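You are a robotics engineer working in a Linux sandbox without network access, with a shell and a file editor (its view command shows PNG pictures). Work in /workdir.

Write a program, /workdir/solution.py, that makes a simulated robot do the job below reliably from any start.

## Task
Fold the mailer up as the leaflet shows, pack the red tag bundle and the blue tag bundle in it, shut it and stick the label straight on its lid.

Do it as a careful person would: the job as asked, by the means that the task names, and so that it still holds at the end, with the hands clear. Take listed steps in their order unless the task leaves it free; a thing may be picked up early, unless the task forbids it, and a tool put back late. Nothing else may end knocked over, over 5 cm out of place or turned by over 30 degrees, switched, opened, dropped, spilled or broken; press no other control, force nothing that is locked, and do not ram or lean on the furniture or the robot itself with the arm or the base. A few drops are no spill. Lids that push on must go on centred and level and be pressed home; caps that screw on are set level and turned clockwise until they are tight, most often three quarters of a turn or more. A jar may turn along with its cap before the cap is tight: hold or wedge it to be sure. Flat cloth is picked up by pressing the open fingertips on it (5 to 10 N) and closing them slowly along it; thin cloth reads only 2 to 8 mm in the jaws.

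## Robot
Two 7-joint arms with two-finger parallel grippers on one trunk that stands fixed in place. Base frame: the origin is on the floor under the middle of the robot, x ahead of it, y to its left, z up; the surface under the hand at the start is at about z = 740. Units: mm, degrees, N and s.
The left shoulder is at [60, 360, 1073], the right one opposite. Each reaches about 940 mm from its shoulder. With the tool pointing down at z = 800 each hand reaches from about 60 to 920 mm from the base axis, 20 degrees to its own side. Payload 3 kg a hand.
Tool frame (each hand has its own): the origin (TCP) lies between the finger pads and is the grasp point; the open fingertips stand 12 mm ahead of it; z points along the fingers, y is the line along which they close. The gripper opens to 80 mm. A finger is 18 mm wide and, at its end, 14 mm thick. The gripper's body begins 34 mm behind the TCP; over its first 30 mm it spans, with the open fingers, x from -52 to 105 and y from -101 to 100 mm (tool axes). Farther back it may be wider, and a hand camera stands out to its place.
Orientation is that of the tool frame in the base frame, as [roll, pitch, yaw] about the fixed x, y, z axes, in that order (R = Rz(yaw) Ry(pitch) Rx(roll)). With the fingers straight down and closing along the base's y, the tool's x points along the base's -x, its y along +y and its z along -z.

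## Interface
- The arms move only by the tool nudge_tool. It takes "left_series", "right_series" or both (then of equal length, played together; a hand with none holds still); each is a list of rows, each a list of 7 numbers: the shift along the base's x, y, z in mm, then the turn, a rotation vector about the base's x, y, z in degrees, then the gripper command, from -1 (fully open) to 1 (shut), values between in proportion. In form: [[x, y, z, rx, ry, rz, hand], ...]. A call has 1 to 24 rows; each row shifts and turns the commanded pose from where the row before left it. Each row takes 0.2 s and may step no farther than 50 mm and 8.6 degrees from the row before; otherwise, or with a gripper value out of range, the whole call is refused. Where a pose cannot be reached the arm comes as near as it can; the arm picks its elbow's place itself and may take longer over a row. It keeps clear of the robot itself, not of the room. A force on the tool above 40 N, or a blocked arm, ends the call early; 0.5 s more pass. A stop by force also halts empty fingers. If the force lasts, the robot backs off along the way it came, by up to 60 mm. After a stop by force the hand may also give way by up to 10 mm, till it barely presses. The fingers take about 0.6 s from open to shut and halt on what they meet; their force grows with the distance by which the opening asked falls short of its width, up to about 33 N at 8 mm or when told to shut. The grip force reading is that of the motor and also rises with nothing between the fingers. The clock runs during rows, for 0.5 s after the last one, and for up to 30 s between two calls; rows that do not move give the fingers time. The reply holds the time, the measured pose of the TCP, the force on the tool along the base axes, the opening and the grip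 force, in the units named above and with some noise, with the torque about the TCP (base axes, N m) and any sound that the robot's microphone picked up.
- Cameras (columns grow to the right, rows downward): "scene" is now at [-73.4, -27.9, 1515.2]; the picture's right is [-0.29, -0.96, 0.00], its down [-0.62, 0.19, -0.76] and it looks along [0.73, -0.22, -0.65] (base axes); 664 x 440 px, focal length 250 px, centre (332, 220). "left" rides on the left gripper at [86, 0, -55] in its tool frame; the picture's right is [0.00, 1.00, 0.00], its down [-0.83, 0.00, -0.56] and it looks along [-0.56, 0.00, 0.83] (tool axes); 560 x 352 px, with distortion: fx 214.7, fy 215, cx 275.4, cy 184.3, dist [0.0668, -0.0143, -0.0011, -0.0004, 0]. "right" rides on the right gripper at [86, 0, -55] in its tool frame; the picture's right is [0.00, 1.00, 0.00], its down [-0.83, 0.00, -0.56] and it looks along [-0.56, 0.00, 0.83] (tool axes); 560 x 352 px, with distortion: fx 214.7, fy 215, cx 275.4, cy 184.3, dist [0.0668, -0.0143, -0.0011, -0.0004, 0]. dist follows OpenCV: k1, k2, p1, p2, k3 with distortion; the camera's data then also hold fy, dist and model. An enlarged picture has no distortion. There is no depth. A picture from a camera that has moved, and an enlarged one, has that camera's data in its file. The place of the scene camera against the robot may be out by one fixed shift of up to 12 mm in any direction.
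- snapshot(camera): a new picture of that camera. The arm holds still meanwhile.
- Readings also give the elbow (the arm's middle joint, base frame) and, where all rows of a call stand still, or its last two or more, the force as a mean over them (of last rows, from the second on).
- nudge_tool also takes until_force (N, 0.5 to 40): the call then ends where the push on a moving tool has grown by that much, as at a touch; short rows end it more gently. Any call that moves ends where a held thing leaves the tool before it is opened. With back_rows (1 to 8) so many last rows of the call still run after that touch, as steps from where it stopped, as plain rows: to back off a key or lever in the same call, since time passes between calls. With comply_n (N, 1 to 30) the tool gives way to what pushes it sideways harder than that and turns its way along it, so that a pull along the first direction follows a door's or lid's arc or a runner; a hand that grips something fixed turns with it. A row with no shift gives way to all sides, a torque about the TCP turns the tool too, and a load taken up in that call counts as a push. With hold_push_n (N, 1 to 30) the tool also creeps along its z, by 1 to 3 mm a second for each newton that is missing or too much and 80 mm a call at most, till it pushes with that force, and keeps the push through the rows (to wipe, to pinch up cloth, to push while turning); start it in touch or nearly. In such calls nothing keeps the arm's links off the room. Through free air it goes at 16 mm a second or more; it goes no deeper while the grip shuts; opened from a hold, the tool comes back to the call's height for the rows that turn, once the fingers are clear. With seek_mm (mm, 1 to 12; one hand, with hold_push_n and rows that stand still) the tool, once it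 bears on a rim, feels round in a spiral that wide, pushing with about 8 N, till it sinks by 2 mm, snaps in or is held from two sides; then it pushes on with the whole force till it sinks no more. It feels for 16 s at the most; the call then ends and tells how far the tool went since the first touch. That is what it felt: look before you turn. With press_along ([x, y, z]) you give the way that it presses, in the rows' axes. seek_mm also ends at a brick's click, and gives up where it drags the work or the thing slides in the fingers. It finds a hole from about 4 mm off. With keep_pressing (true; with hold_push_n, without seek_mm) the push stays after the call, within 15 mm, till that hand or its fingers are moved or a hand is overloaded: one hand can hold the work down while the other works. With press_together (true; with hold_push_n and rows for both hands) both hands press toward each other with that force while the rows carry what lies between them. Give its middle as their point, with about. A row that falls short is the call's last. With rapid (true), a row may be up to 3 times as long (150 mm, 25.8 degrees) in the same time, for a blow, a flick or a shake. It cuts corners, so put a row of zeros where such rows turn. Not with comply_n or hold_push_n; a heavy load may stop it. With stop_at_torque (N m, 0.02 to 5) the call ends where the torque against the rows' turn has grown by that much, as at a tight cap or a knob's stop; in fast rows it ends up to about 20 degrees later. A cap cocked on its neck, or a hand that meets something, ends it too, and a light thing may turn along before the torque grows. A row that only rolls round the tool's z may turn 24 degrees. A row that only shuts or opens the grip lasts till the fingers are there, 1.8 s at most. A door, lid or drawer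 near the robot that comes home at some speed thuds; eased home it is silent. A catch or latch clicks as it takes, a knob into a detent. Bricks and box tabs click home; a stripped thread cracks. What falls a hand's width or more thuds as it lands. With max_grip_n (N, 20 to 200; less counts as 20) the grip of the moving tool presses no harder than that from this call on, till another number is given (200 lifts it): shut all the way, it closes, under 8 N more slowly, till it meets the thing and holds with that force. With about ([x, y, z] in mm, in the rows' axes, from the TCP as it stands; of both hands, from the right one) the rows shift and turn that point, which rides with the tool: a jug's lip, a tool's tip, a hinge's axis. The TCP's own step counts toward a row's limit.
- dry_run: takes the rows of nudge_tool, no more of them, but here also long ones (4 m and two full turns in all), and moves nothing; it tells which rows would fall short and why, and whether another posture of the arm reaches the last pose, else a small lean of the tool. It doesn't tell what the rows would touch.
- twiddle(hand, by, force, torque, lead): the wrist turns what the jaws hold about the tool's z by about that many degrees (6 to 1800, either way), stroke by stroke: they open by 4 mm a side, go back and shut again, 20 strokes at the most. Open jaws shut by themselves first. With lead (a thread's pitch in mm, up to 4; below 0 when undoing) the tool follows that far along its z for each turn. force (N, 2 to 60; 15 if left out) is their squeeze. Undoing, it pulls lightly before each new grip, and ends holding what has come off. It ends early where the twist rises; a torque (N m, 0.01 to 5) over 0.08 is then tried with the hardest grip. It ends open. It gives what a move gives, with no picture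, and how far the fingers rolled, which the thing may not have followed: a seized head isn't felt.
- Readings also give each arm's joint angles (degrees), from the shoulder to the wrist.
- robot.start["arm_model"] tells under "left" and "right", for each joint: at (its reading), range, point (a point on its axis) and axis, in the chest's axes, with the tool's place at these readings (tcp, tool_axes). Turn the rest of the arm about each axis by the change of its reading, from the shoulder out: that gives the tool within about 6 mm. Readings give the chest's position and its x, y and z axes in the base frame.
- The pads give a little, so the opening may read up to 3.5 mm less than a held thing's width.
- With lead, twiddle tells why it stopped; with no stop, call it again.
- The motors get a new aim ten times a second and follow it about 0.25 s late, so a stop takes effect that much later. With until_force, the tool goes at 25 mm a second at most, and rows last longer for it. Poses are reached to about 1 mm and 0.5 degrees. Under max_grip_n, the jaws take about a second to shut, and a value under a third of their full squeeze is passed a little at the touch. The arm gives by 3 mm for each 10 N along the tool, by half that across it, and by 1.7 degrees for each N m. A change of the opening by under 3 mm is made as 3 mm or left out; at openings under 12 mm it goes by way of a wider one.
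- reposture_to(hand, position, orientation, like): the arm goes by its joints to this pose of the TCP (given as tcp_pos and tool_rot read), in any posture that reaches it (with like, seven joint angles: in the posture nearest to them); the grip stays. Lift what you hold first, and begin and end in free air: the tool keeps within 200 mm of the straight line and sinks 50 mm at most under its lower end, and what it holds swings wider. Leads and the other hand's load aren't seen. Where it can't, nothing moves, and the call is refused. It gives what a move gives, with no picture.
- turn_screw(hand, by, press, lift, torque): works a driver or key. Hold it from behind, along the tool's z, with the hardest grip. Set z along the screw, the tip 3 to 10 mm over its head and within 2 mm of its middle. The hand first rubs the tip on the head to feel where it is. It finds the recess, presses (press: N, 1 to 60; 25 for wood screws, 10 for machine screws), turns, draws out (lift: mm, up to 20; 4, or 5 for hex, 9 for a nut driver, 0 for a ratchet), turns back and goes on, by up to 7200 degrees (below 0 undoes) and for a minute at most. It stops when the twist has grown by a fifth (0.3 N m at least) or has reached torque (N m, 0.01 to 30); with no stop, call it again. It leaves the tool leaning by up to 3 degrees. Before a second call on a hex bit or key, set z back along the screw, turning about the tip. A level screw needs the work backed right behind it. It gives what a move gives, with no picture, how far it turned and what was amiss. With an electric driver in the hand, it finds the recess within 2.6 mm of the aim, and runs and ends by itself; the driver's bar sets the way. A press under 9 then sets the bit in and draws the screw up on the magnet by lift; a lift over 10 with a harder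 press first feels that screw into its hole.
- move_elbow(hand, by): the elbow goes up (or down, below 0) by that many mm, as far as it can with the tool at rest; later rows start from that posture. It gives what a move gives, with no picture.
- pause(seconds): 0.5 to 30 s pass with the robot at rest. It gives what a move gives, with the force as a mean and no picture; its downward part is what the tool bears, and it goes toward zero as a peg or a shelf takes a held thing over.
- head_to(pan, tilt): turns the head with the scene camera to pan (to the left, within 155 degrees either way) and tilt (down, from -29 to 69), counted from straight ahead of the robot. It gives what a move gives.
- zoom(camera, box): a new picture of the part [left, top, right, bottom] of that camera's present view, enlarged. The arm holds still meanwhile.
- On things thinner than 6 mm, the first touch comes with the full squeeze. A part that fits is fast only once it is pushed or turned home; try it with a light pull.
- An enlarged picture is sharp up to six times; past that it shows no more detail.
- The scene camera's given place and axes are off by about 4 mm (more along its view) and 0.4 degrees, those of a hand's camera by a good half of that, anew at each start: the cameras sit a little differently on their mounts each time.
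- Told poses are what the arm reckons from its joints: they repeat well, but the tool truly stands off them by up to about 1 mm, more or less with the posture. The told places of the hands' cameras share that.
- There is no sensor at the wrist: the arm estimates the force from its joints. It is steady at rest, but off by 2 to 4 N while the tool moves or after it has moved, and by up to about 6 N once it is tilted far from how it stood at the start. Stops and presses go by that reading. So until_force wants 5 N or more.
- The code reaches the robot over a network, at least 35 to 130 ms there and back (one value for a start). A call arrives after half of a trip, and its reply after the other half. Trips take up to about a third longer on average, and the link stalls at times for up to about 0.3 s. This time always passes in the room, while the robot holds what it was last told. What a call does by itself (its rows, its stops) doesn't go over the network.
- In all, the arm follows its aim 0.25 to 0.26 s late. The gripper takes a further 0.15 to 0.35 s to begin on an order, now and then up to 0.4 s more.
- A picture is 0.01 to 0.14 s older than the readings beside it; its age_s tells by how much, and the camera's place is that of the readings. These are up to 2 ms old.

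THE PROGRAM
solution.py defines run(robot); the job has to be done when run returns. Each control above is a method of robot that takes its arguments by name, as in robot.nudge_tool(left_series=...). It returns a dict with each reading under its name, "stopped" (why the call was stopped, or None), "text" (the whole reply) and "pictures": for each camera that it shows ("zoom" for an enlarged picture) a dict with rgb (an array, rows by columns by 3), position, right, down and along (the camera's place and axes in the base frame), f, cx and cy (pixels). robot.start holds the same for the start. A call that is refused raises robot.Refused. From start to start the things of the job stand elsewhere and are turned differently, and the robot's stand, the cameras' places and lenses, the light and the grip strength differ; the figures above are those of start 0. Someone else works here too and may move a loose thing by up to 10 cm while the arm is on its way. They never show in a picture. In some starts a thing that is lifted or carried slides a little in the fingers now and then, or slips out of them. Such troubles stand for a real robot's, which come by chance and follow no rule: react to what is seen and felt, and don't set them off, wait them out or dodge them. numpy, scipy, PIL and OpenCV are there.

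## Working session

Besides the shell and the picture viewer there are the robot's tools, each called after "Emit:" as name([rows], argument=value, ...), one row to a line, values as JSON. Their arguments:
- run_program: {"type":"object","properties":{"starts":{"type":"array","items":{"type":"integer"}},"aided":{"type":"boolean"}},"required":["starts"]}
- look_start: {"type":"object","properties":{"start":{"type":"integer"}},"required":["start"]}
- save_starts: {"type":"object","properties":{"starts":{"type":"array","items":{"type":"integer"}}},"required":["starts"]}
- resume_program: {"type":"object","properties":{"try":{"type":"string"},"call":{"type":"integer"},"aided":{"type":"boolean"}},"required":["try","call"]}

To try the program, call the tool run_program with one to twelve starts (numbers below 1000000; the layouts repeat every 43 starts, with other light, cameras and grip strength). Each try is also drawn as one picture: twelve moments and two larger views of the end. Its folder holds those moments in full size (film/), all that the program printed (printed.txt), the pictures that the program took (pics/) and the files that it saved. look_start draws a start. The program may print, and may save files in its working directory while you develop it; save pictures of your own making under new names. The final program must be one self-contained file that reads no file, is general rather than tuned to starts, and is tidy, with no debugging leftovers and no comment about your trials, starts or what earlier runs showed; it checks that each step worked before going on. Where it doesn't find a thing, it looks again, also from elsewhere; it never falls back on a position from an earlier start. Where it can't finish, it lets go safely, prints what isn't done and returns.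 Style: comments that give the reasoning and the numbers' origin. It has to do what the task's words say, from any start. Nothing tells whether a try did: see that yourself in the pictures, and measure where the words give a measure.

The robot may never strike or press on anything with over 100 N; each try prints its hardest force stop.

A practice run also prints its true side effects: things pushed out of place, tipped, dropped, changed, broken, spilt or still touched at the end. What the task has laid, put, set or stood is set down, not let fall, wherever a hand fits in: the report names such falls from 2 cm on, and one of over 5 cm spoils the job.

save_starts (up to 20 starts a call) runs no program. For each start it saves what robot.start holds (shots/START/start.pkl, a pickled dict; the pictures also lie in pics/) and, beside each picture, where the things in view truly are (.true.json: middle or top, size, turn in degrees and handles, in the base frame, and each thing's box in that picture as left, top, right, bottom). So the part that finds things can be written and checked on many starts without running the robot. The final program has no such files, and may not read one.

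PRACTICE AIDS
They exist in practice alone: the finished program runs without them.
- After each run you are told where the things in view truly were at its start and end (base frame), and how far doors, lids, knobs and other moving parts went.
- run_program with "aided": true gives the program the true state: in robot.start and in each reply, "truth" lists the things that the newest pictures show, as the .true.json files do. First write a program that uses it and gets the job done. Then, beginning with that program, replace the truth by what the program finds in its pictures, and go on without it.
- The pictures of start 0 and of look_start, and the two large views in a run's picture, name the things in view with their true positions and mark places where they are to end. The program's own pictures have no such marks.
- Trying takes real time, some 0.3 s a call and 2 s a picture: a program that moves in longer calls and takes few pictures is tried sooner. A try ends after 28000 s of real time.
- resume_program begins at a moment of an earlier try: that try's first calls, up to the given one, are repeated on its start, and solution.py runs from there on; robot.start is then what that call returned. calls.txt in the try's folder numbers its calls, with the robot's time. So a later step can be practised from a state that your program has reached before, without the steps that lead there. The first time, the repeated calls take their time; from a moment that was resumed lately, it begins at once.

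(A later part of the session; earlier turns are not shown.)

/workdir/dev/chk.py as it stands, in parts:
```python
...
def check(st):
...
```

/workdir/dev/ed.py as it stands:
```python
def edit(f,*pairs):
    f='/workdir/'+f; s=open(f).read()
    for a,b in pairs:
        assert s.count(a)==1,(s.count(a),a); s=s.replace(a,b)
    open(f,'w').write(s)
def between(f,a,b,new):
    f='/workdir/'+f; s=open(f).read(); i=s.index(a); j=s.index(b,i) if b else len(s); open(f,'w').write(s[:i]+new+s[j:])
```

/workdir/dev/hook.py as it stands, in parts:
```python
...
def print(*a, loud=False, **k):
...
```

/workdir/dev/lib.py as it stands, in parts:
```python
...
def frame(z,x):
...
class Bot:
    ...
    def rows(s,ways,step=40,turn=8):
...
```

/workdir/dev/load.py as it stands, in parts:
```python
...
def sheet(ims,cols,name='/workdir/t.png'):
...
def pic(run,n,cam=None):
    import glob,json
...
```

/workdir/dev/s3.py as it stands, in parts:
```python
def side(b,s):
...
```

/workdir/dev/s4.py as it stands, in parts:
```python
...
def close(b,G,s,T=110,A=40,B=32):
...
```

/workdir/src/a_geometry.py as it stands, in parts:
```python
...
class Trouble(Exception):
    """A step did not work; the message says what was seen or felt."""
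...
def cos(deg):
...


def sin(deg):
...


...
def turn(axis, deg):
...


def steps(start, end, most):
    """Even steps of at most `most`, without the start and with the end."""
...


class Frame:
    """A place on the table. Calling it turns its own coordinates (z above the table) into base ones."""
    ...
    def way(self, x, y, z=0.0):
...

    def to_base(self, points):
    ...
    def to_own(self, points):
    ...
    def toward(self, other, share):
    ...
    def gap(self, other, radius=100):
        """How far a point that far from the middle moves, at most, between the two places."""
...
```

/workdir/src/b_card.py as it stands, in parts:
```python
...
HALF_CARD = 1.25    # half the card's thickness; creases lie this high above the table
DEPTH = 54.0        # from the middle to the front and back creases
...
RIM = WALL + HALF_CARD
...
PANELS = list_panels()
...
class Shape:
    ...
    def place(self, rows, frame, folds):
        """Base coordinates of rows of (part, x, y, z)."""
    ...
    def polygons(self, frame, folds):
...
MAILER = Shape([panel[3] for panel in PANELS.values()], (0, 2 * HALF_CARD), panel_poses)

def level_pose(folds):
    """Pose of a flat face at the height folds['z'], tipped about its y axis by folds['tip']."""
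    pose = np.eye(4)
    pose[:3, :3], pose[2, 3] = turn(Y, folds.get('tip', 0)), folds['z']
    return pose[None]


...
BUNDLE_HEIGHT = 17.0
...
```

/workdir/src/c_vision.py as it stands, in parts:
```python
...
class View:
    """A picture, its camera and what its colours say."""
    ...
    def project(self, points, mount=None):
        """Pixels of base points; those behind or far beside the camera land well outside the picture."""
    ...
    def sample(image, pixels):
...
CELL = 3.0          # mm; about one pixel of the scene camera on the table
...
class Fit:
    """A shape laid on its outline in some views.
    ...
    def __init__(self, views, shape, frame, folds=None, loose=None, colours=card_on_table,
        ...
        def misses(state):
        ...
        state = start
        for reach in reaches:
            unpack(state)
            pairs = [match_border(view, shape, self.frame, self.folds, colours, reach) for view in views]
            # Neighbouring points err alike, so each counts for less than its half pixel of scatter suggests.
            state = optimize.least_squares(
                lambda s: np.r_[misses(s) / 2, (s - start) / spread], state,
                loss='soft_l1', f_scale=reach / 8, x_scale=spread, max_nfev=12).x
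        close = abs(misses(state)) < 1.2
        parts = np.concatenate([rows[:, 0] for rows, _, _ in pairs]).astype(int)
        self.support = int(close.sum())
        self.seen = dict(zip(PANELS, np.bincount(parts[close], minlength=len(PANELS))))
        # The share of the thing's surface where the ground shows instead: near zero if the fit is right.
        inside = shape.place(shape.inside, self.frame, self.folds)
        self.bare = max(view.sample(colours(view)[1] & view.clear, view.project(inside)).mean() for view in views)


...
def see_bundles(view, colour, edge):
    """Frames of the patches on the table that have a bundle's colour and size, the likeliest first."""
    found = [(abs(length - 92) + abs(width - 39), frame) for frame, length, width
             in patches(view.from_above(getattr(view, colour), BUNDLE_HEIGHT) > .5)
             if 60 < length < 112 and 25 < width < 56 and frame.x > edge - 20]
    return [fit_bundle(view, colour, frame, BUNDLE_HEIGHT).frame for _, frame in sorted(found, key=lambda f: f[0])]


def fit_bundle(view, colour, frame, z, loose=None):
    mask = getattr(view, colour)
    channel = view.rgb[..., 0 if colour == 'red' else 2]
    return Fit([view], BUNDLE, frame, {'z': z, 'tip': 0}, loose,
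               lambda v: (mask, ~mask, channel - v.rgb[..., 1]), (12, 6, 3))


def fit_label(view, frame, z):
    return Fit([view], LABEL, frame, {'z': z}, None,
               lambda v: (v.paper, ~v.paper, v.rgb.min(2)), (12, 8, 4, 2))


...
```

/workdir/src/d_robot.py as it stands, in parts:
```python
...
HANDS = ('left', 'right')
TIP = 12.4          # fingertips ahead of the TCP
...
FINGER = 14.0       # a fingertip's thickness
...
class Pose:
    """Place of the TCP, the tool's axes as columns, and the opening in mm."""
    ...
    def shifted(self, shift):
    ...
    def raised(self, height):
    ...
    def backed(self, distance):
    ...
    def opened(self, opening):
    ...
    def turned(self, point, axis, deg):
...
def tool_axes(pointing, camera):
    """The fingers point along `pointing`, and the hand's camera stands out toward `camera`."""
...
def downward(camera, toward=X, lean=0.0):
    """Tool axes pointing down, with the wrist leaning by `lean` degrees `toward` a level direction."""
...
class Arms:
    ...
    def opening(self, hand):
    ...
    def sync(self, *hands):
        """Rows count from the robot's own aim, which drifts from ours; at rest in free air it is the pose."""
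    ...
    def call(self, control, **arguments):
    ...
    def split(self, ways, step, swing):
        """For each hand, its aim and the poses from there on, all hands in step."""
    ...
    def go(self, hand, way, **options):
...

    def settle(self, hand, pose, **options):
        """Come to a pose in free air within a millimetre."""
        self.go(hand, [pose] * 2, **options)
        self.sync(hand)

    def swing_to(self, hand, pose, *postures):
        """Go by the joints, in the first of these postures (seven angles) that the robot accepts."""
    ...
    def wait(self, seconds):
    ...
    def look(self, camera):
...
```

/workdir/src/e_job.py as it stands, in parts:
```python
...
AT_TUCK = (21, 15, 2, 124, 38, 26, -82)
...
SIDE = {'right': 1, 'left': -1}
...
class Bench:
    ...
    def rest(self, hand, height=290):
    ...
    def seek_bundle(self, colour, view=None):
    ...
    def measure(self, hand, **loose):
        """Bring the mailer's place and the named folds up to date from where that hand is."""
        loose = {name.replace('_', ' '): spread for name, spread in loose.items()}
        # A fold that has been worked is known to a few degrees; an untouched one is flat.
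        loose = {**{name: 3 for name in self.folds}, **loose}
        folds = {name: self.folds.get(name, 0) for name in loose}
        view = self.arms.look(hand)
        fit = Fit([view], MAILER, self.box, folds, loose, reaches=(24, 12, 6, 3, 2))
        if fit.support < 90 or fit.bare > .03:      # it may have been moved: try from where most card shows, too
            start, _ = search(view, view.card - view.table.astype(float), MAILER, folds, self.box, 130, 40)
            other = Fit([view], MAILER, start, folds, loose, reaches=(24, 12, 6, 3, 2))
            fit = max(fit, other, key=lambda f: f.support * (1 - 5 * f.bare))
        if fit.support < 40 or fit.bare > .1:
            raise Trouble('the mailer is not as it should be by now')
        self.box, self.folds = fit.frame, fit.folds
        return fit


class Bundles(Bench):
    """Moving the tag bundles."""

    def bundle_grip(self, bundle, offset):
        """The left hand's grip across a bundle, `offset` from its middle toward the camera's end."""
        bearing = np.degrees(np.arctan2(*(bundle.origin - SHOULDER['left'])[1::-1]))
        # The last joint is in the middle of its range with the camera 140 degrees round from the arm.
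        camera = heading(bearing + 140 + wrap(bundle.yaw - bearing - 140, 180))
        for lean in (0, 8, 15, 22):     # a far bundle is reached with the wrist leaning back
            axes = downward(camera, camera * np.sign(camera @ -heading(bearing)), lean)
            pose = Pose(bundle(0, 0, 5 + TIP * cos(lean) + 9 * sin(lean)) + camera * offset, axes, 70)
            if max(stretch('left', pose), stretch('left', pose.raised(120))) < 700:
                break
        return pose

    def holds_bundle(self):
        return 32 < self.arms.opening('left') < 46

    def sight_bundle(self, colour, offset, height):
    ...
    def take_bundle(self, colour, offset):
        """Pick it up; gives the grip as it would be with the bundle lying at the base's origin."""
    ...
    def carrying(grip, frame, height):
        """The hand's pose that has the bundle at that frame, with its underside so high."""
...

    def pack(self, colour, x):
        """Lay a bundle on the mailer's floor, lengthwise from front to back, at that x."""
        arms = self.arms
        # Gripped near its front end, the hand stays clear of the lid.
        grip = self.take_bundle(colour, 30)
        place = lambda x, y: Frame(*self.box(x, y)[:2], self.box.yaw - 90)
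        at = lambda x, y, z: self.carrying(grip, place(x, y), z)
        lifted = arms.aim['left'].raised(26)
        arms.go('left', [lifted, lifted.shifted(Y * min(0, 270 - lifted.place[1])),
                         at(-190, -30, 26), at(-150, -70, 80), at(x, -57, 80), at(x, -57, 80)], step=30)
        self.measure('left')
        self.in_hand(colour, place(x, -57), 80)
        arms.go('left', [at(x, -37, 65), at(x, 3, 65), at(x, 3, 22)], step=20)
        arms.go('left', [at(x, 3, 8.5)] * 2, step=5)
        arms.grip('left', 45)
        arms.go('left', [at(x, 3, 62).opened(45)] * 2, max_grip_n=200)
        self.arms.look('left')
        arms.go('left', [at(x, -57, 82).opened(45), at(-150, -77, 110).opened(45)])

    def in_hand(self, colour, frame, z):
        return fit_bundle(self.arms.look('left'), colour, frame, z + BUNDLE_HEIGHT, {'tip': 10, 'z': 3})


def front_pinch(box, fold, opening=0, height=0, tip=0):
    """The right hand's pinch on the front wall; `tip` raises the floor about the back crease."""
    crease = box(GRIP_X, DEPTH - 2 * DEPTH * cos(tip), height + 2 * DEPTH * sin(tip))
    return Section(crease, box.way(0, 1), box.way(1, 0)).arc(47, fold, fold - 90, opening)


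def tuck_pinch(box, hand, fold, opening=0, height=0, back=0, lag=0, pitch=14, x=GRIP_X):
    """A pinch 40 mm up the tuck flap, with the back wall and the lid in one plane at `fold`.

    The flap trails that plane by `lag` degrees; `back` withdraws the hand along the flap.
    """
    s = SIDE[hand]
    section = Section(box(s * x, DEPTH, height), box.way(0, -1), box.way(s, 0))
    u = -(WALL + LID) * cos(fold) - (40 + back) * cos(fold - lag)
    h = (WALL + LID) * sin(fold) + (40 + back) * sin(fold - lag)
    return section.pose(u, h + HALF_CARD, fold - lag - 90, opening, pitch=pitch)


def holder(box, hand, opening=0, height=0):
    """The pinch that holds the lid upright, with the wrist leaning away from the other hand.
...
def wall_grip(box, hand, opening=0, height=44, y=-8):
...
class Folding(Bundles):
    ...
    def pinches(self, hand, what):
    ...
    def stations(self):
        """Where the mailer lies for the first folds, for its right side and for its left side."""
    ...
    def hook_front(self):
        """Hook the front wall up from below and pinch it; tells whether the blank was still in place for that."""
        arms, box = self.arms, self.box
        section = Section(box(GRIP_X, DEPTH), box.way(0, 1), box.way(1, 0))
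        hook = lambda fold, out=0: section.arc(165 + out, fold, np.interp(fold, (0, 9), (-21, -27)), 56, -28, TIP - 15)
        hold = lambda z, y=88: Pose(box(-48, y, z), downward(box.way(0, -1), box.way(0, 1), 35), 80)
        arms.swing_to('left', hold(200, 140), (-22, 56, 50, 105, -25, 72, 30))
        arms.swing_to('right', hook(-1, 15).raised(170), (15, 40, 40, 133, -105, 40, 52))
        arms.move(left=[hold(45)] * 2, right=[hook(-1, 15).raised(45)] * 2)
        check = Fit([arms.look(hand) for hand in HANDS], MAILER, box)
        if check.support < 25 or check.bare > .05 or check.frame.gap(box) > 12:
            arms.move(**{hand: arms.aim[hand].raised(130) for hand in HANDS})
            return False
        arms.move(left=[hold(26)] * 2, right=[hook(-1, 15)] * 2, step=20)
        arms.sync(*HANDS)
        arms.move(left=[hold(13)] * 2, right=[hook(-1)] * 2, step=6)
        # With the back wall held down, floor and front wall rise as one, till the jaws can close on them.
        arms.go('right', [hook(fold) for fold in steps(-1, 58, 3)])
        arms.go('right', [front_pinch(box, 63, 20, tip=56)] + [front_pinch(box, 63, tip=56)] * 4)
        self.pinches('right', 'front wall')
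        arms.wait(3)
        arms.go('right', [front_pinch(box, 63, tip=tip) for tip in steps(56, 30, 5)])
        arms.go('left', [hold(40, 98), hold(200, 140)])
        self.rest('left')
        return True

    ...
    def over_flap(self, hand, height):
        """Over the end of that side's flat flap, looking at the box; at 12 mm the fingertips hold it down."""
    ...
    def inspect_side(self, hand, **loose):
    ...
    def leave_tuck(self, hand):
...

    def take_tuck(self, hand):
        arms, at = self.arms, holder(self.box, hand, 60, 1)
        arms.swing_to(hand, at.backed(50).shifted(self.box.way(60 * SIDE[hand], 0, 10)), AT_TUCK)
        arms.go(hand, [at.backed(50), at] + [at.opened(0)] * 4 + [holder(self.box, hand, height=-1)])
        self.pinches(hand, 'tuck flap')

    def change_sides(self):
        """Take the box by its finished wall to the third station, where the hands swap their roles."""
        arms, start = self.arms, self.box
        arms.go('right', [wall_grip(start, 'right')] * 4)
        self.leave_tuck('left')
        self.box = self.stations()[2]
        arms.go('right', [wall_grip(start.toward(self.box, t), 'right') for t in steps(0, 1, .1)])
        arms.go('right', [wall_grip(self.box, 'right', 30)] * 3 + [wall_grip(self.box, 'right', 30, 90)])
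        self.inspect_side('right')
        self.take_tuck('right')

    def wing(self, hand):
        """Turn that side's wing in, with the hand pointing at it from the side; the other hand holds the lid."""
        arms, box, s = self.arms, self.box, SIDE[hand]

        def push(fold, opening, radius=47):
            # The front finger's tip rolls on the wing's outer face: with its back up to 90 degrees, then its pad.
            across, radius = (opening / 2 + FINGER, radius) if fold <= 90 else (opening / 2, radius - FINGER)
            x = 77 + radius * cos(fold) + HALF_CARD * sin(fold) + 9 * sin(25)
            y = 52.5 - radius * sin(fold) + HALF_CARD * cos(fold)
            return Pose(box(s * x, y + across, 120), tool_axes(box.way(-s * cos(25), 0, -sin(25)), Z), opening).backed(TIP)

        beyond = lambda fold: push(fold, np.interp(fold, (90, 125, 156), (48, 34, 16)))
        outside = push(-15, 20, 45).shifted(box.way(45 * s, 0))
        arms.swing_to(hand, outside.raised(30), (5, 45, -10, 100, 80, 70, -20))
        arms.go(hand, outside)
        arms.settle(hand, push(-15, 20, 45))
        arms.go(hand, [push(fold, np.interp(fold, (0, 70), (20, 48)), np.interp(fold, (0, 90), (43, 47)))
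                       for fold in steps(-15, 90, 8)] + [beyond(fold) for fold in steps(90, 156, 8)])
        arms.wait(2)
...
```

Emit:
resume_program(try="runs/127_start6", call=271, aided=true)

```text
start 6: the program ran to its end; ended at 631 s after 99 calls; force stops 0; side effects: none; picture: runs/134_start6/film.png
truly, at the start (base frame, mm): mailer middle [514.0, -87.0, 741.0], turned 114.0 degrees; red tag bundle middle [412.0, 217.0, 748.0], turned 177.0 degrees; mailer inside top [510.0, -89.0, 743.0], turned 114.0 degrees; blue tag bundle middle [592.0, 102.0, 748.0], turned 129.0 degrees; label middle [405.0, -515.0, 815.0], turned -73.0 degrees; label feeder middle [444.0, -503.0, 777.0], turned -73.0 degrees; mailer left inner wall middle [588.0, -251.0, 741.0], turned to 0.0 degrees (shut 90.0, open 0.0); mailer left wall top middle [575.0, -223.0, 741.0], turned to 0.0 degrees (shut 90.0, open 0.0); mailer left back ear middle [485.0, -219.0, 741.0], turned to 0.0 degrees (shut 90.0, open 0.0); mailer left outer wall middle [562.0, -194.0, 741.0], turned to -0.0 degrees (shut 90.0, open 0.0); mailer right front ear middle [544.0, 45.0, 741.0], turned to -0.0 degrees (shut 90.0, open 0.0); mailer left lid wing middle [405.0, -243.0, 741.0], turned to 0.0 degrees (shut 90.0, open 0.0); mailer right inner wall middle [440.0, 77.0, 741.0], turned to 0.0 degrees (shut 90.0, open 0.0); mailer right wall top middle [453.0, 49.0, 741.0], turned to 0.0 degrees (shut 90.0, open 0.0); mailer right outer wall middle [466.0, 20.0, 741.0], turned to -0.0 degrees (shut 90.0, open 0.0); mailer left front ear middle [633.0, -153.0, 741.0], turned to -0.0 degrees (shut 90.0, open 0.0)
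truly, at the end (base frame, mm): mailer middle [572.0, -119.0, 741.0], turned -124.0 degrees; red tag bundle middle [592.0, -96.0, 751.0], turned 147.0 degrees; mailer inside top [575.0, -121.0, 743.0], turned -124.0 degrees; blue tag bundle middle [558.0, -144.0, 751.0], turned 146.0 degrees; label middle [405.0, -515.0, 815.0], turned -73.0 degrees; mailer right lid wing middle [567.0, -209.0, 855.0], turned to 87.8 degrees (shut 90.0, open 0.0); mailer right wall top middle [524.0, -189.0, 799.0], turned to 86.7 degrees (shut 90.0, open 0.0); mailer left front ear middle [594.0, -31.0, 769.0], turned to 89.5 degrees (shut 90.0, open 0.0); mailer left wall top middle [620.0, -48.0, 799.0], turned to 88.3 degrees (shut 90.0, open 0.0); mailer right outer wall middle [522.0, -192.0, 770.0], turned to 89.5 degrees (shut 90.0, open 0.0); mailer right inner wall middle [526.0, -186.0, 771.0], turned to 92.6 degrees (shut 90.0, open 0.0); mailer left outer wall middle [622.0, -46.0, 770.0], turned to 89.5 degrees (shut 90.0, open 0.0); mailer right front ear middle [499.0, -172.0, 769.0], turned to 89.5 degrees (shut 90.0, open 0.0); mailer left inner wall middle [618.0, -52.0, 771.0], turned to 90.9 degrees (shut 90.0, open 0.0); mailer left lid wing middle [654.0, -82.0, 855.0], turned to 90.9 degrees (shut 90.0, open 0.0); mailer front wall middle [527.0, -89.0, 770.0], turned to 89.7 degrees (shut 90.0, open 0.0)
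truly, parts that move: mailer left inner wall turns from 90 (shut) to 0 (open) degrees: 0 at the start, 0 to 91 on the way, 90.9 at the end; mailer left wall top turns from 90 (shut) to 0 (open) degrees: 0 at the start, 0 to 88.3 on the way, 88.3 at the end; mailer left back ear turns from 90 (shut) to 0 (open) degrees: 0 at the start, 0 to 89.5 on the way, 89.5 at the end; mailer left outer wall turns from 90 (shut) to 0 (open) degrees: -0 at the start, -0 to 89.5 on the way, 89.5 at the end; mailer right front ear turns from 90 (shut) to 0 (open) degrees: -0 at the start, -0 to 89.5 on the way, 89.5 at the end; mailer left lid wing turns from 90 (shut) to 0 (open) degrees: 0 at the start, 0 to 90.9 on the way, 90.9 at the end; mailer right inner wall turns from 90 (shut) to 0 (open) degrees: 0 at the start, 0 to 92.6 on the way, 92.6 at the end; mailer right wall top turns from 90 (shut) to 0 (open) degrees: 0 at the start, 0 to 88.1 on the way, 86.7 at the end
  > 1 [-397.1  -63.5  136.3] L=-15 RLW=88 TF=56 @55.3,29.2,-15.4
  > 2 [-396.7  -65.3   58.7] L=-15 RLW=88 TF=56 @55.3,29.2,-15.4
  > 3 [-396.3  -63.9   16.2] L=-15 RLW=88 TF=56 @55.3,29.2,-15.4
  > 4 [-396.3  -63.9   16.4] L=-15 RLW=88 TF=56 @55.3,29.2,-15.4
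  293 take_bundle b 2.1,0.0,0.2 w38.7
  > 5 [ 30.4 -86.8  96.6] RLW=88 @55.3,29.2,-15.4
  298 measure l err 1.3,-1.3,0.1 n79 b0.00  | BW=91 FW=90 LFE=90 LIW=91 LOW=90 LWT=88 RFE=90 RIW=92 RLW=88 ROW=90 RWT=87
  299 in_hand b fit-pred [11.4  2.7] 0.9 {'z': np.float64(96.9), 'tip': np.float64(1.3)} 1 true-pred ('35.6,-29.7,16.1', 89.0, 0)
  > 6 [ 30.3 -26.6  38.2] L=-15 RLW=88 @1.3,-1.3,0.1
  > 7 [ 30.1 -26.7  26.1] RLW=88 @1.3,-1.3,0.1
  > 8 [ 30.1 -26.5  25.9] RLW=88 @1.3,-1.3,0.1
  > 9 [ 30.7 -26.6  79. ] L=-15 RLW=88 @1.3,-1.3,0.1
  > 10 [-149.2 -107.3  126.5] LLW=91 L=-15 RLW=88 TF=56 @1.3,-1.3,0.1
320 pack b
  > 11 [-476.6 -256.2  136.6] L=-15 RLW=88 TF=56 @1.3,-1.3,0.1
  > 12 [-476.8 -258.    57.9] L=-15 RLW=88 TF=56 @1.3,-1.3,0.1
  > 13 [-477.  -258.3   17.2] L=-15 RLW=88 TF=56 @1.3,-1.3,0.1
  > 14 [-476.3 -257.7   17.1] L=-15 RLW=88 TF=56 @1.3,-1.3,0.1
  338 take_bundle r 1.4,0.2,0.8 w38.7
  > 15 [-29.4 -87.1  97.2] LLW=91 L=-15 @1.3,-1.3,0.1
  343 measure l err 0.3,-1.4,0.0 n126 b0.00  | FW=90 LBE=90 LFE=90 LIW=91 LLW=91 LOW=90 LWT=88 L=-15 RFE=90 RIW=93 RWT=87
  344 in_hand r fit-pred [-3.  -1.8] 0.7 {'z': np.float64(95.5), 'tip': np.float64(-0.9)} 38 true-pred ('0.9,-1.6,1.0', 88.0, 0)
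  > 16 [-29.4 -26.9  39.2] LLW=91 L=-15 @0.3,-1.4,0.0
  > 17 [-29.5 -27.1  25.8] @0.3,-1.4,0.0
  > 18 [-29.5 -27.1  25.9] @0.3,-1.4,0.0
  > 19 [-30.  -26.5  79.3] LLW=91 L=-15 @0.3,-1.4,0.0
  > 20 [-149.3 -107.1  127.4] LLW=91 L=-15 RLW=88 TF=56 @0.3,-1.4,0.0
365 pack r
  > 21 [-149.6 -107.3  127.3] LLW=91 RLW=88 @0.3,-1.4,0.0
  370 measure r err -0.2,-2.1,0.2 n131 b0.00  | FW=90 LFE=90 LIW=91 LLW=91 LOW=90 LWT=88 RFE=90 RIW=93 RLW=88 ROW=90 RWT=87
```

```bash
cd /workdir; cat dev/load.py; python3 - <<'P'
import sys; sys.path.insert(0,'dev')
from load import *
import pickle
from PIL import Image
out=[]
for n,st in (('324_left',279),('330_left',286),('340_left',294),('346_left',301),('349_right',303)):
    import glob,json
    s=pickle.load(open(sorted(glob.glob(f'runs/127_start6/state_{st}_*'))[-1],'rb'))
    d=json.load(open(f'runs/127_start6/pics/{n}.json')); d['rgb']=np.array(Image.open(f'runs/127_start6/pics/{n}.png').convert('RGB'))
    if 'position' not in d: print(d.keys())
    d={k:(np.array(v) if isinstance(v,list) else v) for k,v in d.items()}
    v=View(d,np.array(s['mounts'][n[4:]])); im=cv2.resize(np.clip(d['rgb']*1.6,0,255).astype(np.uint8),None,fx=1.5,fy=1.5)
    for w,c in ((88,(0,255,255)),(72,(255,0,255))):
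        f={**s['folds'],'right wing':w,'lid':-15}
        for (part,_),p in zip(MAILER.faces,MAILER.polygons(Frame(*s['box']),f)):
            if list(PANELS)[part]=='right wing': cv2.polylines(im,[np.round(v.project(p)*1.5).astype(np.int32)],True,c,1)
    out.append(im[250:])
out.append(out[0]*0)
Image.fromarray(np.vstack([np.hstack(out[k:k+2]) for k in (0,2,4)])).save('t.png')
P
```

```text
import sys,time; sys.path.insert(0,'/workdir/dev')
from util import *
import glob
for _f in sorted(glob.glob('/workdir/src/[a-y]_*.py')): exec(compile(open(_f).read(),_f,'exec'))
np.set_printoptions(precision=2,suppress=True,linewidth=170)
def draw(view,shape,frame,folds={},col=(255,0,255),im=None,k=1):
    im=cv2.resize(view.data['rgb'],None,fx=k,fy=k,interpolation=cv2.INTER_CUBIC) if im is None else im
    for u in view.project(shape.place(shape.border,frame,folds)):
        if abs(u).max()<3000: cv2.circle(im,tuple(np.round((u+.5)*k-.5).astype(int).tolist()),0,col,-1)
    return im
def sheet(ims,cols,name='/workdir/t.png'):
    h=max(i.shape[0] for i in ims); w=max(i.shape[1] for i in ims); W=np.zeros((h*((len(ims)+cols-1)//cols),w*cols,3),np.uint8)
    for k,i in enumerate(ims): W[h*(k//cols):h*(k//cols)+i.shape[0],w*(k%cols):w*(k%cols)+i.shape[1]]=i
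    Image.fromarray(W).save(name)
def pic(run,n,cam=None):
    import glob,json
    from PIL import Image
    f=sorted(glob.glob(f'/workdir/runs/{run}*/pics/{n:03d}_{cam or "*"}.png'))[0]; d=json.load(open(f[:-3]+'json')); d['rgb']=np.array(Image.open(f).convert('RGB'))
    for k in('position','right','down','along'): d[k]=np.array(d[k],float)
    return d
```

View /workdir/t.png

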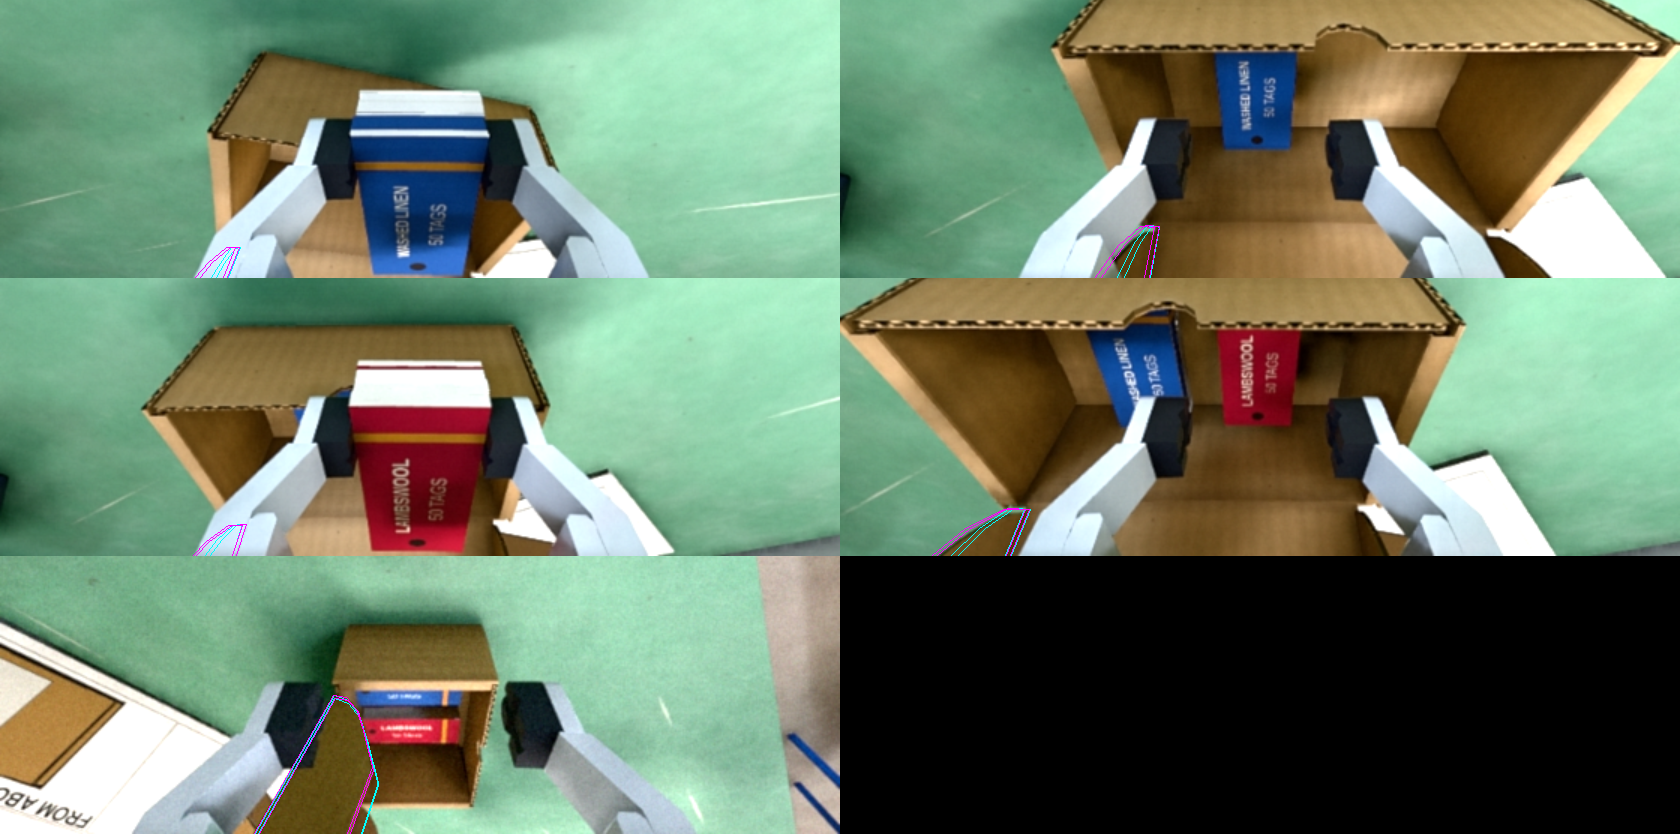

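```bash
cd /workdir; ls runs/134_start6/pics | grep left.png | tr '\n' ' '; python3 - <<'P'
import sys; sys.path.insert(0,'dev')
from load import *
import pickle,glob,json
out=[]
for n,st in (('330_left',286),('346_left',301)):
    s=pickle.load(open(sorted(glob.glob(f'runs/127_start6/state_{st}_*'))[-1],'rb'))
    d=pic('127_start6',int(n[:3]))
    v=View(d,np.array(s['mounts'][n[4:]])); K=5; im=cv2.resize(np.clip(d['rgb']*1.6,0,255).astype(np.uint8),None,fx=K,fy=K,interpolation=cv2.INTER_CUBIC)
    raw=im.copy()
    for w,c in ((88,(0,255,255)),(72,(255,0,255))):
        f={**s['folds'],'right wing':w,'lid':-15}
        for (part,_),p in zip(MAILER.faces,MAILER.polygons(Frame(*s['box']),f)):
            if list(PANELS)[part]=='right wing': cv2.polylines(im,[np.round((v.project(p)+.5)*K).astype(np.int32)],True,c,1)
    x0=130 if st==286 else 30
    out+= [raw[280*K:,x0*K:(x0+130)*K], im[280*K:,x0*K:(x0+130)*K]]
sheet(out,2)
P
```

```text
327_left.png 329_left.png 332_left.png 334_left.png 337_left.png 341_left.png 345_left.png 347_left.png 348_left.png 351_left.png 355_left.png 359_left.png 363_left.png 365_left.png 368_left.png 372_left.png 374_left.png 377_left.png 379_left.png 382_left.png 386_left.png 391_left.png 393_left.png 394_left.png 397_left.png 401_left.png 405_left.png 409_left.png 411_left.png 414_left.png 418_left.png 
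```

View /workdir/t.png

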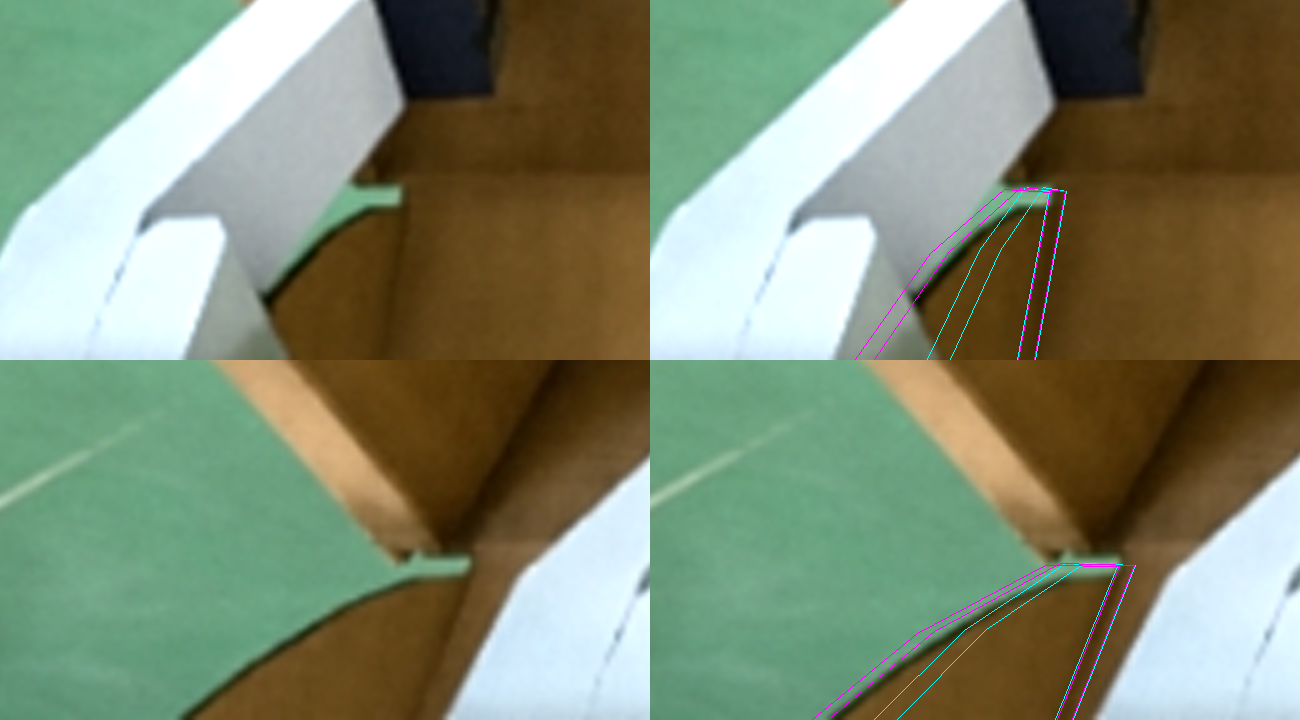

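```bash
cd /workdir; cp -r src dev/src_127; python3 - <<'P'
import sys; sys.path.insert(0,'dev')
from ed import *
edit('src/b_card.py',('''def level_pose(folds):
    """Pose of a flat face at the height folds['z'], tipped about its y axis by folds['tip']."""
    pose = np.eye(4)
    pose[:3, :3], pose[2, 3] = turn(Y, folds.get('tip', 0)), folds['z']
    return pose[None]''','''def level_pose(folds):
    """Pose of a level face at the height folds['z']."""
    pose = np.eye(4)
    pose[2, 3] = folds['z']
    return pose[None]'''))
edit('src/c_vision.py',("""        close = abs(misses(state)) < 1.2
        parts = np.concatenate([rows[:, 0] for rows, _, _ in pairs]).astype(int)
        self.support = int(close.sum())
        self.seen = dict(zip(PANELS, np.bincount(parts[close], minlength=len(PANELS))))
""","""        self.views, self.support = views, int((abs(misses(state)) < 1.2).sum())
"""),
("fit_bundle(view, colour, frame, BUNDLE_HEIGHT).frame","fit_bundle(view, colour, frame).frame"),
("def fit_bundle(view, colour, frame, z, loose=None):","def fit_bundle(view, colour, frame):"),
("{'z': z, 'tip': 0}, loose,","{'z': BUNDLE_HEIGHT}, None,"),
('''def fit_label(view''','''def see_packed(view, colour, box):
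    """Where from left to right that colour lies in the box; None unless it covers a third of a bundle's top."""
    grid = np.array([(x, y, BUNDLE_HEIGHT) for x in np.arange(-78, 79, CELL) for y in np.arange(-51, 52, CELL)])
    shows = view.sample(getattr(view, colour), view.project(box.to_base(grid))) > .5
    return grid[shows, 0].mean() if shows.sum() * CELL ** 2 > 1200 else None


def fit_label(view'''))
edit('src/d_robot.py',('''    def settle(self, hand, pose, **options):''','''    def feel(self, hand, pose):
        """Go straight toward a pose until the push has grown by 8 N, twice what the reading may be off."""
        poses = self.split({hand: [pose]}, max(5, np.linalg.norm(pose.place - self.aim[hand].place) / 24), 8)[hand]
        self.call('nudge_tool', until_force=8, **{hand + '_series': list(map(self.row, poses, poses[1:]))})
        self.sync(hand)

    def settle(self, hand, pose, **options):'''))
edit('src/e_job.py',
('''        self.box, self.folds = fit.frame, fit.folds
        return fit
''','''        self.box, self.folds = fit.frame, fit.folds
        return fit

    def unmoved(self, *hands):
        """Whether the mailer still lies where it was measured, as seen from a hand that is about to touch it."""
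        fit = Fit([self.arms.look(hand) for hand in hands], MAILER, self.box, self.folds)
        return fit.support >= 25 and fit.bare < .05 and fit.frame.gap(self.box) < 12

    def look_down(self, hand, **loose):
        """Measure the mailer from above the upright lid, whose flap reaches up to 214 mm."""
        self.arms.go(hand, [Pose(self.box(0, 0, 260), downward(self.box.way(0, -1)), 80)] * 2)
        return self.measure(hand, **loose)

    def carry_box(self, goal):
        """Take the box to another place by its finished right wall, gripped in front of the wing."""
        arms, start = self.arms, self.box
        grip = lambda box, opening=0, height=44: wall_grip(box, 'right', opening, height, -36)
        arms.go('right', [grip(start, 30, 245), grip(start, 30, 90), grip(start, 30)] + [grip(start)] * 4)
        arms.go('right', [grip(start.toward(goal, t)) for t in steps(0, 1, .1)])
        arms.go('right', [grip(goal, 30)] * 3 + [grip(goal, 30, 245)])
        self.box = goal
'''),
('''        check = Fit([arms.look(hand) for hand in HANDS], MAILER, box)
        if check.support < 25 or check.bare > .05 or check.frame.gap(box) > 12:
''','''        if not self.unmoved(*HANDS):
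'''),
("        return 32 < self.arms.opening('left') < 46","        return self.arms.aim['left'].opening == 0 and 32 < self.arms.opening('left') < 46"),
)
between('src/e_job.py','    def pack(self, colour, x):','def front_pinch','''    def pack(self, colour, x):
        """Lay a bundle on the mailer's floor, lengthwise from front to back, at that x."""
        arms = self.arms
        # Gripped near its front end, the hand stays clear of the lid.
        grip = self.take_bundle(colour, 30)
        at = lambda x, y, z: self.carrying(grip, Frame(*self.box(x, y)[:2], self.box.yaw - 90), z)
        lifted = arms.aim['left'].raised(26)
        arms.go('left', [lifted, lifted.shifted(Y * min(0, 270 - lifted.place[1])),
                         at(-190, -30, 26), at(-150, -70, 80), at(x, -57, 80), at(x, -57, 80)], step=30)
        if self.holds_bundle():
            self.measure('left')
            # The palm meets the front wall's top with the bundle 6 mm over the floor. A bundle that has slid
            # forward in the fingers lands on that wall instead, and is tried again farther in.
            for y in (3, 10, 17):
                arms.go('left', [at(x, y - 30, 78), at(x, y, 74), at(x, y, 74)], step=20)
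                arms.feel('left', at(x, y, 8.5))
                if arms.aim['left'].place[2] < at(x, y, 40).place[2]:
                    break
            else:
                raise Trouble(f'the {colour} bundle does not go into the box')
            # Pushed against the back wall, it leaves room for the tuck flap.
            arms.go('left', [arms.aim['left'].shifted(self.box.way(0, 6, .5))] * 2, step=3)
            arms.grip('left', 45)
        arms.go('left', [at(x, y, z).opened(45) for y, z in ((3, 70), (-20, 230))], max_grip_n=200)

    def fill(self):
        """Pack until both bundles are seen in the box."""
        inside = dict.fromkeys(('red', 'blue'))
        for _ in range(6):
            colour = next(colour for colour, x in inside.items() if x is None)
            # The hand reaches 102 mm to either side of a bundle, lower than the walls' tops.
            if (abs(self.box.to_own(self.bundles[colour].origin)[:2]) < (200, 165)).all():
                self.look_down('right')
                self.carry_box(Frame(*self.box(0, 100)[:2], self.box.yaw))
                self.rest('right')
            self.pack(colour, -30 if any(x is not None and x > 0 for x in inside.values()) else 30)
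            view = self.look_down('left').views[0]
            inside = {colour: see_packed(view, colour, self.box) for colour in inside}
            if None not in inside.values():
                return
            self.rest('left')
            if inside[colour] is None:
                self.seek_bundle(colour)
        raise Trouble('the bundles keep slipping out')


''')
between('src/e_job.py','    def take_tuck(self, hand):','    def change_sides','''    def put_back(self, **loose):
        """Find the open box from above and, if it has been moved, put it where both arms can work on it."""
        for hand in HANDS:
            self.rest(hand)
        for _ in range(3):
            self.look_down('right', **loose)
            if self.box.gap(self.stations()[2]) < 30 or self.folds['lid'] > 10:     # a lowered lid bars the grip
                self.arms.go('right', self.over_flap('right', 290))
                return
            self.carry_box(self.stations()[2])
        raise Trouble('the box does not stay in its place')

    def take_tuck(self, hand):
        arms = self.arms
        for _ in range(3):
            at = holder(self.box, hand, 60, 1)
            arms.swing_to(hand, at.backed(50).shifted(self.box.way(60 * SIDE[hand], 0, 10)), AT_TUCK)
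            arms.go(hand, [at.backed(50)] * 2)
            if self.box.gap(self.stations()[2]) < 30 and self.unmoved(hand):
                with contextlib.suppress(Trouble):
                    arms.go(hand, [at] + [at.opened(0)] * 4 + [holder(self.box, hand, height=-1)])
                    return self.pinches(hand, 'tuck flap')
            self.leave_tuck(hand)
            self.put_back()
        raise Trouble(f'the {hand} hand does not get hold of the tuck flap')

''')
between('src/e_job.py','    def wing(self, hand):',None,'''    def wing(self, hand, start=-15, lid=0):
        """Turn that side's wing in from the fold `start`, with the hand pointing at it from the side."""
        arms, box, s = self.arms, self.box, SIDE[hand]

        def push(fold, opening, radius=47):
            # The front finger's tip rolls on the wing's outer face: with its back up to 90 degrees, then its pad.
            across, radius = (opening / 2 + FINGER, radius) if fold <= 90 else (opening / 2, radius - FINGER)
            x = 77 + radius * cos(fold) + HALF_CARD * sin(fold) + 9 * sin(25)
            y = 52.5 - radius * sin(fold) + HALF_CARD * cos(fold)
            upright = Pose(box(s * x, y + across, 120), tool_axes(box.way(-s * cos(25), 0, -sin(25)), Z), opening)
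            return upright.backed(TIP).turned(box(0, DEPTH, RIM), box.way(1, 0), lid)

        before = lambda fold: push(fold, np.interp(fold, (0, 70), (20, 48)), np.interp(fold, (-15, 0, 90), (45, 43, 47)))
        beyond = lambda fold: push(fold, np.interp(fold, (90, 125, 156), (48, 34, 16)))
        outside = before(start).shifted(box.way(45 * s, 0))
        arms.swing_to(hand, outside.raised(30), (5, 45, -10, 100, 80, 70, -20))
        arms.go(hand, outside)
        arms.settle(hand, before(start))
        arms.go(hand, [*map(before, steps(start, 90, 8)), *map(beyond, steps(90, 156, 8))])
        arms.wait(2)
        arms.go(hand, [*map(beyond, steps(156, 91, 10))]
                + [beyond(91).shifted(box.way(x * s, 0, z)) for x, z in ((60, 0), (90, 190))])
        self.folds[hand + ' wing'] = 90

    def wings(self):
        self.arms.go('left', wall_grip(self.box, 'left', 24, 90))
        self.inspect_side('left')
        self.wing('left')
        self.leave_tuck('right')
        self.take_tuck('left')
        self.inspect_side('right')
        self.wing('right')
        self.leave_tuck('left')

    def set_wings(self):
        """A wing that sticks out would land on the side wall and keep the lid from shutting."""
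        for _ in range(4):
            self.put_back(right_wing=15, left_wing=15, lid=15, tuck=10)
            hand = min(HANDS, key=lambda hand: self.folds[hand + ' wing'])
            if self.folds[hand + ' wing'] > 82 or self.folds['lid'] > 35:       # by then the wings are inside
                return
            self.wing(hand, self.folds[hand + ' wing'] - 20, self.folds['lid'])
        raise Trouble("the lid's wings do not stay turned in")
''')
P
grep -n "in_hand\|\.seen" src/* dev/*.py | head
```

```text
dev/chk.py:51:        def in_hand(j,*a): pass
dev/hook.py:37:            elif n == 'in_hand':
dev/hook.py:46:    for n in 'survey take_bundle park_bundles follow_blank calibrate measure hook_front get_hold in_hand front_wall take_lid crease_front back_wall ears raise_side roll_side change_sides wing wings bring_to_edge crease_tuck pack shut take_label stick_label smooth_label'.split(): wrapm(n)
```

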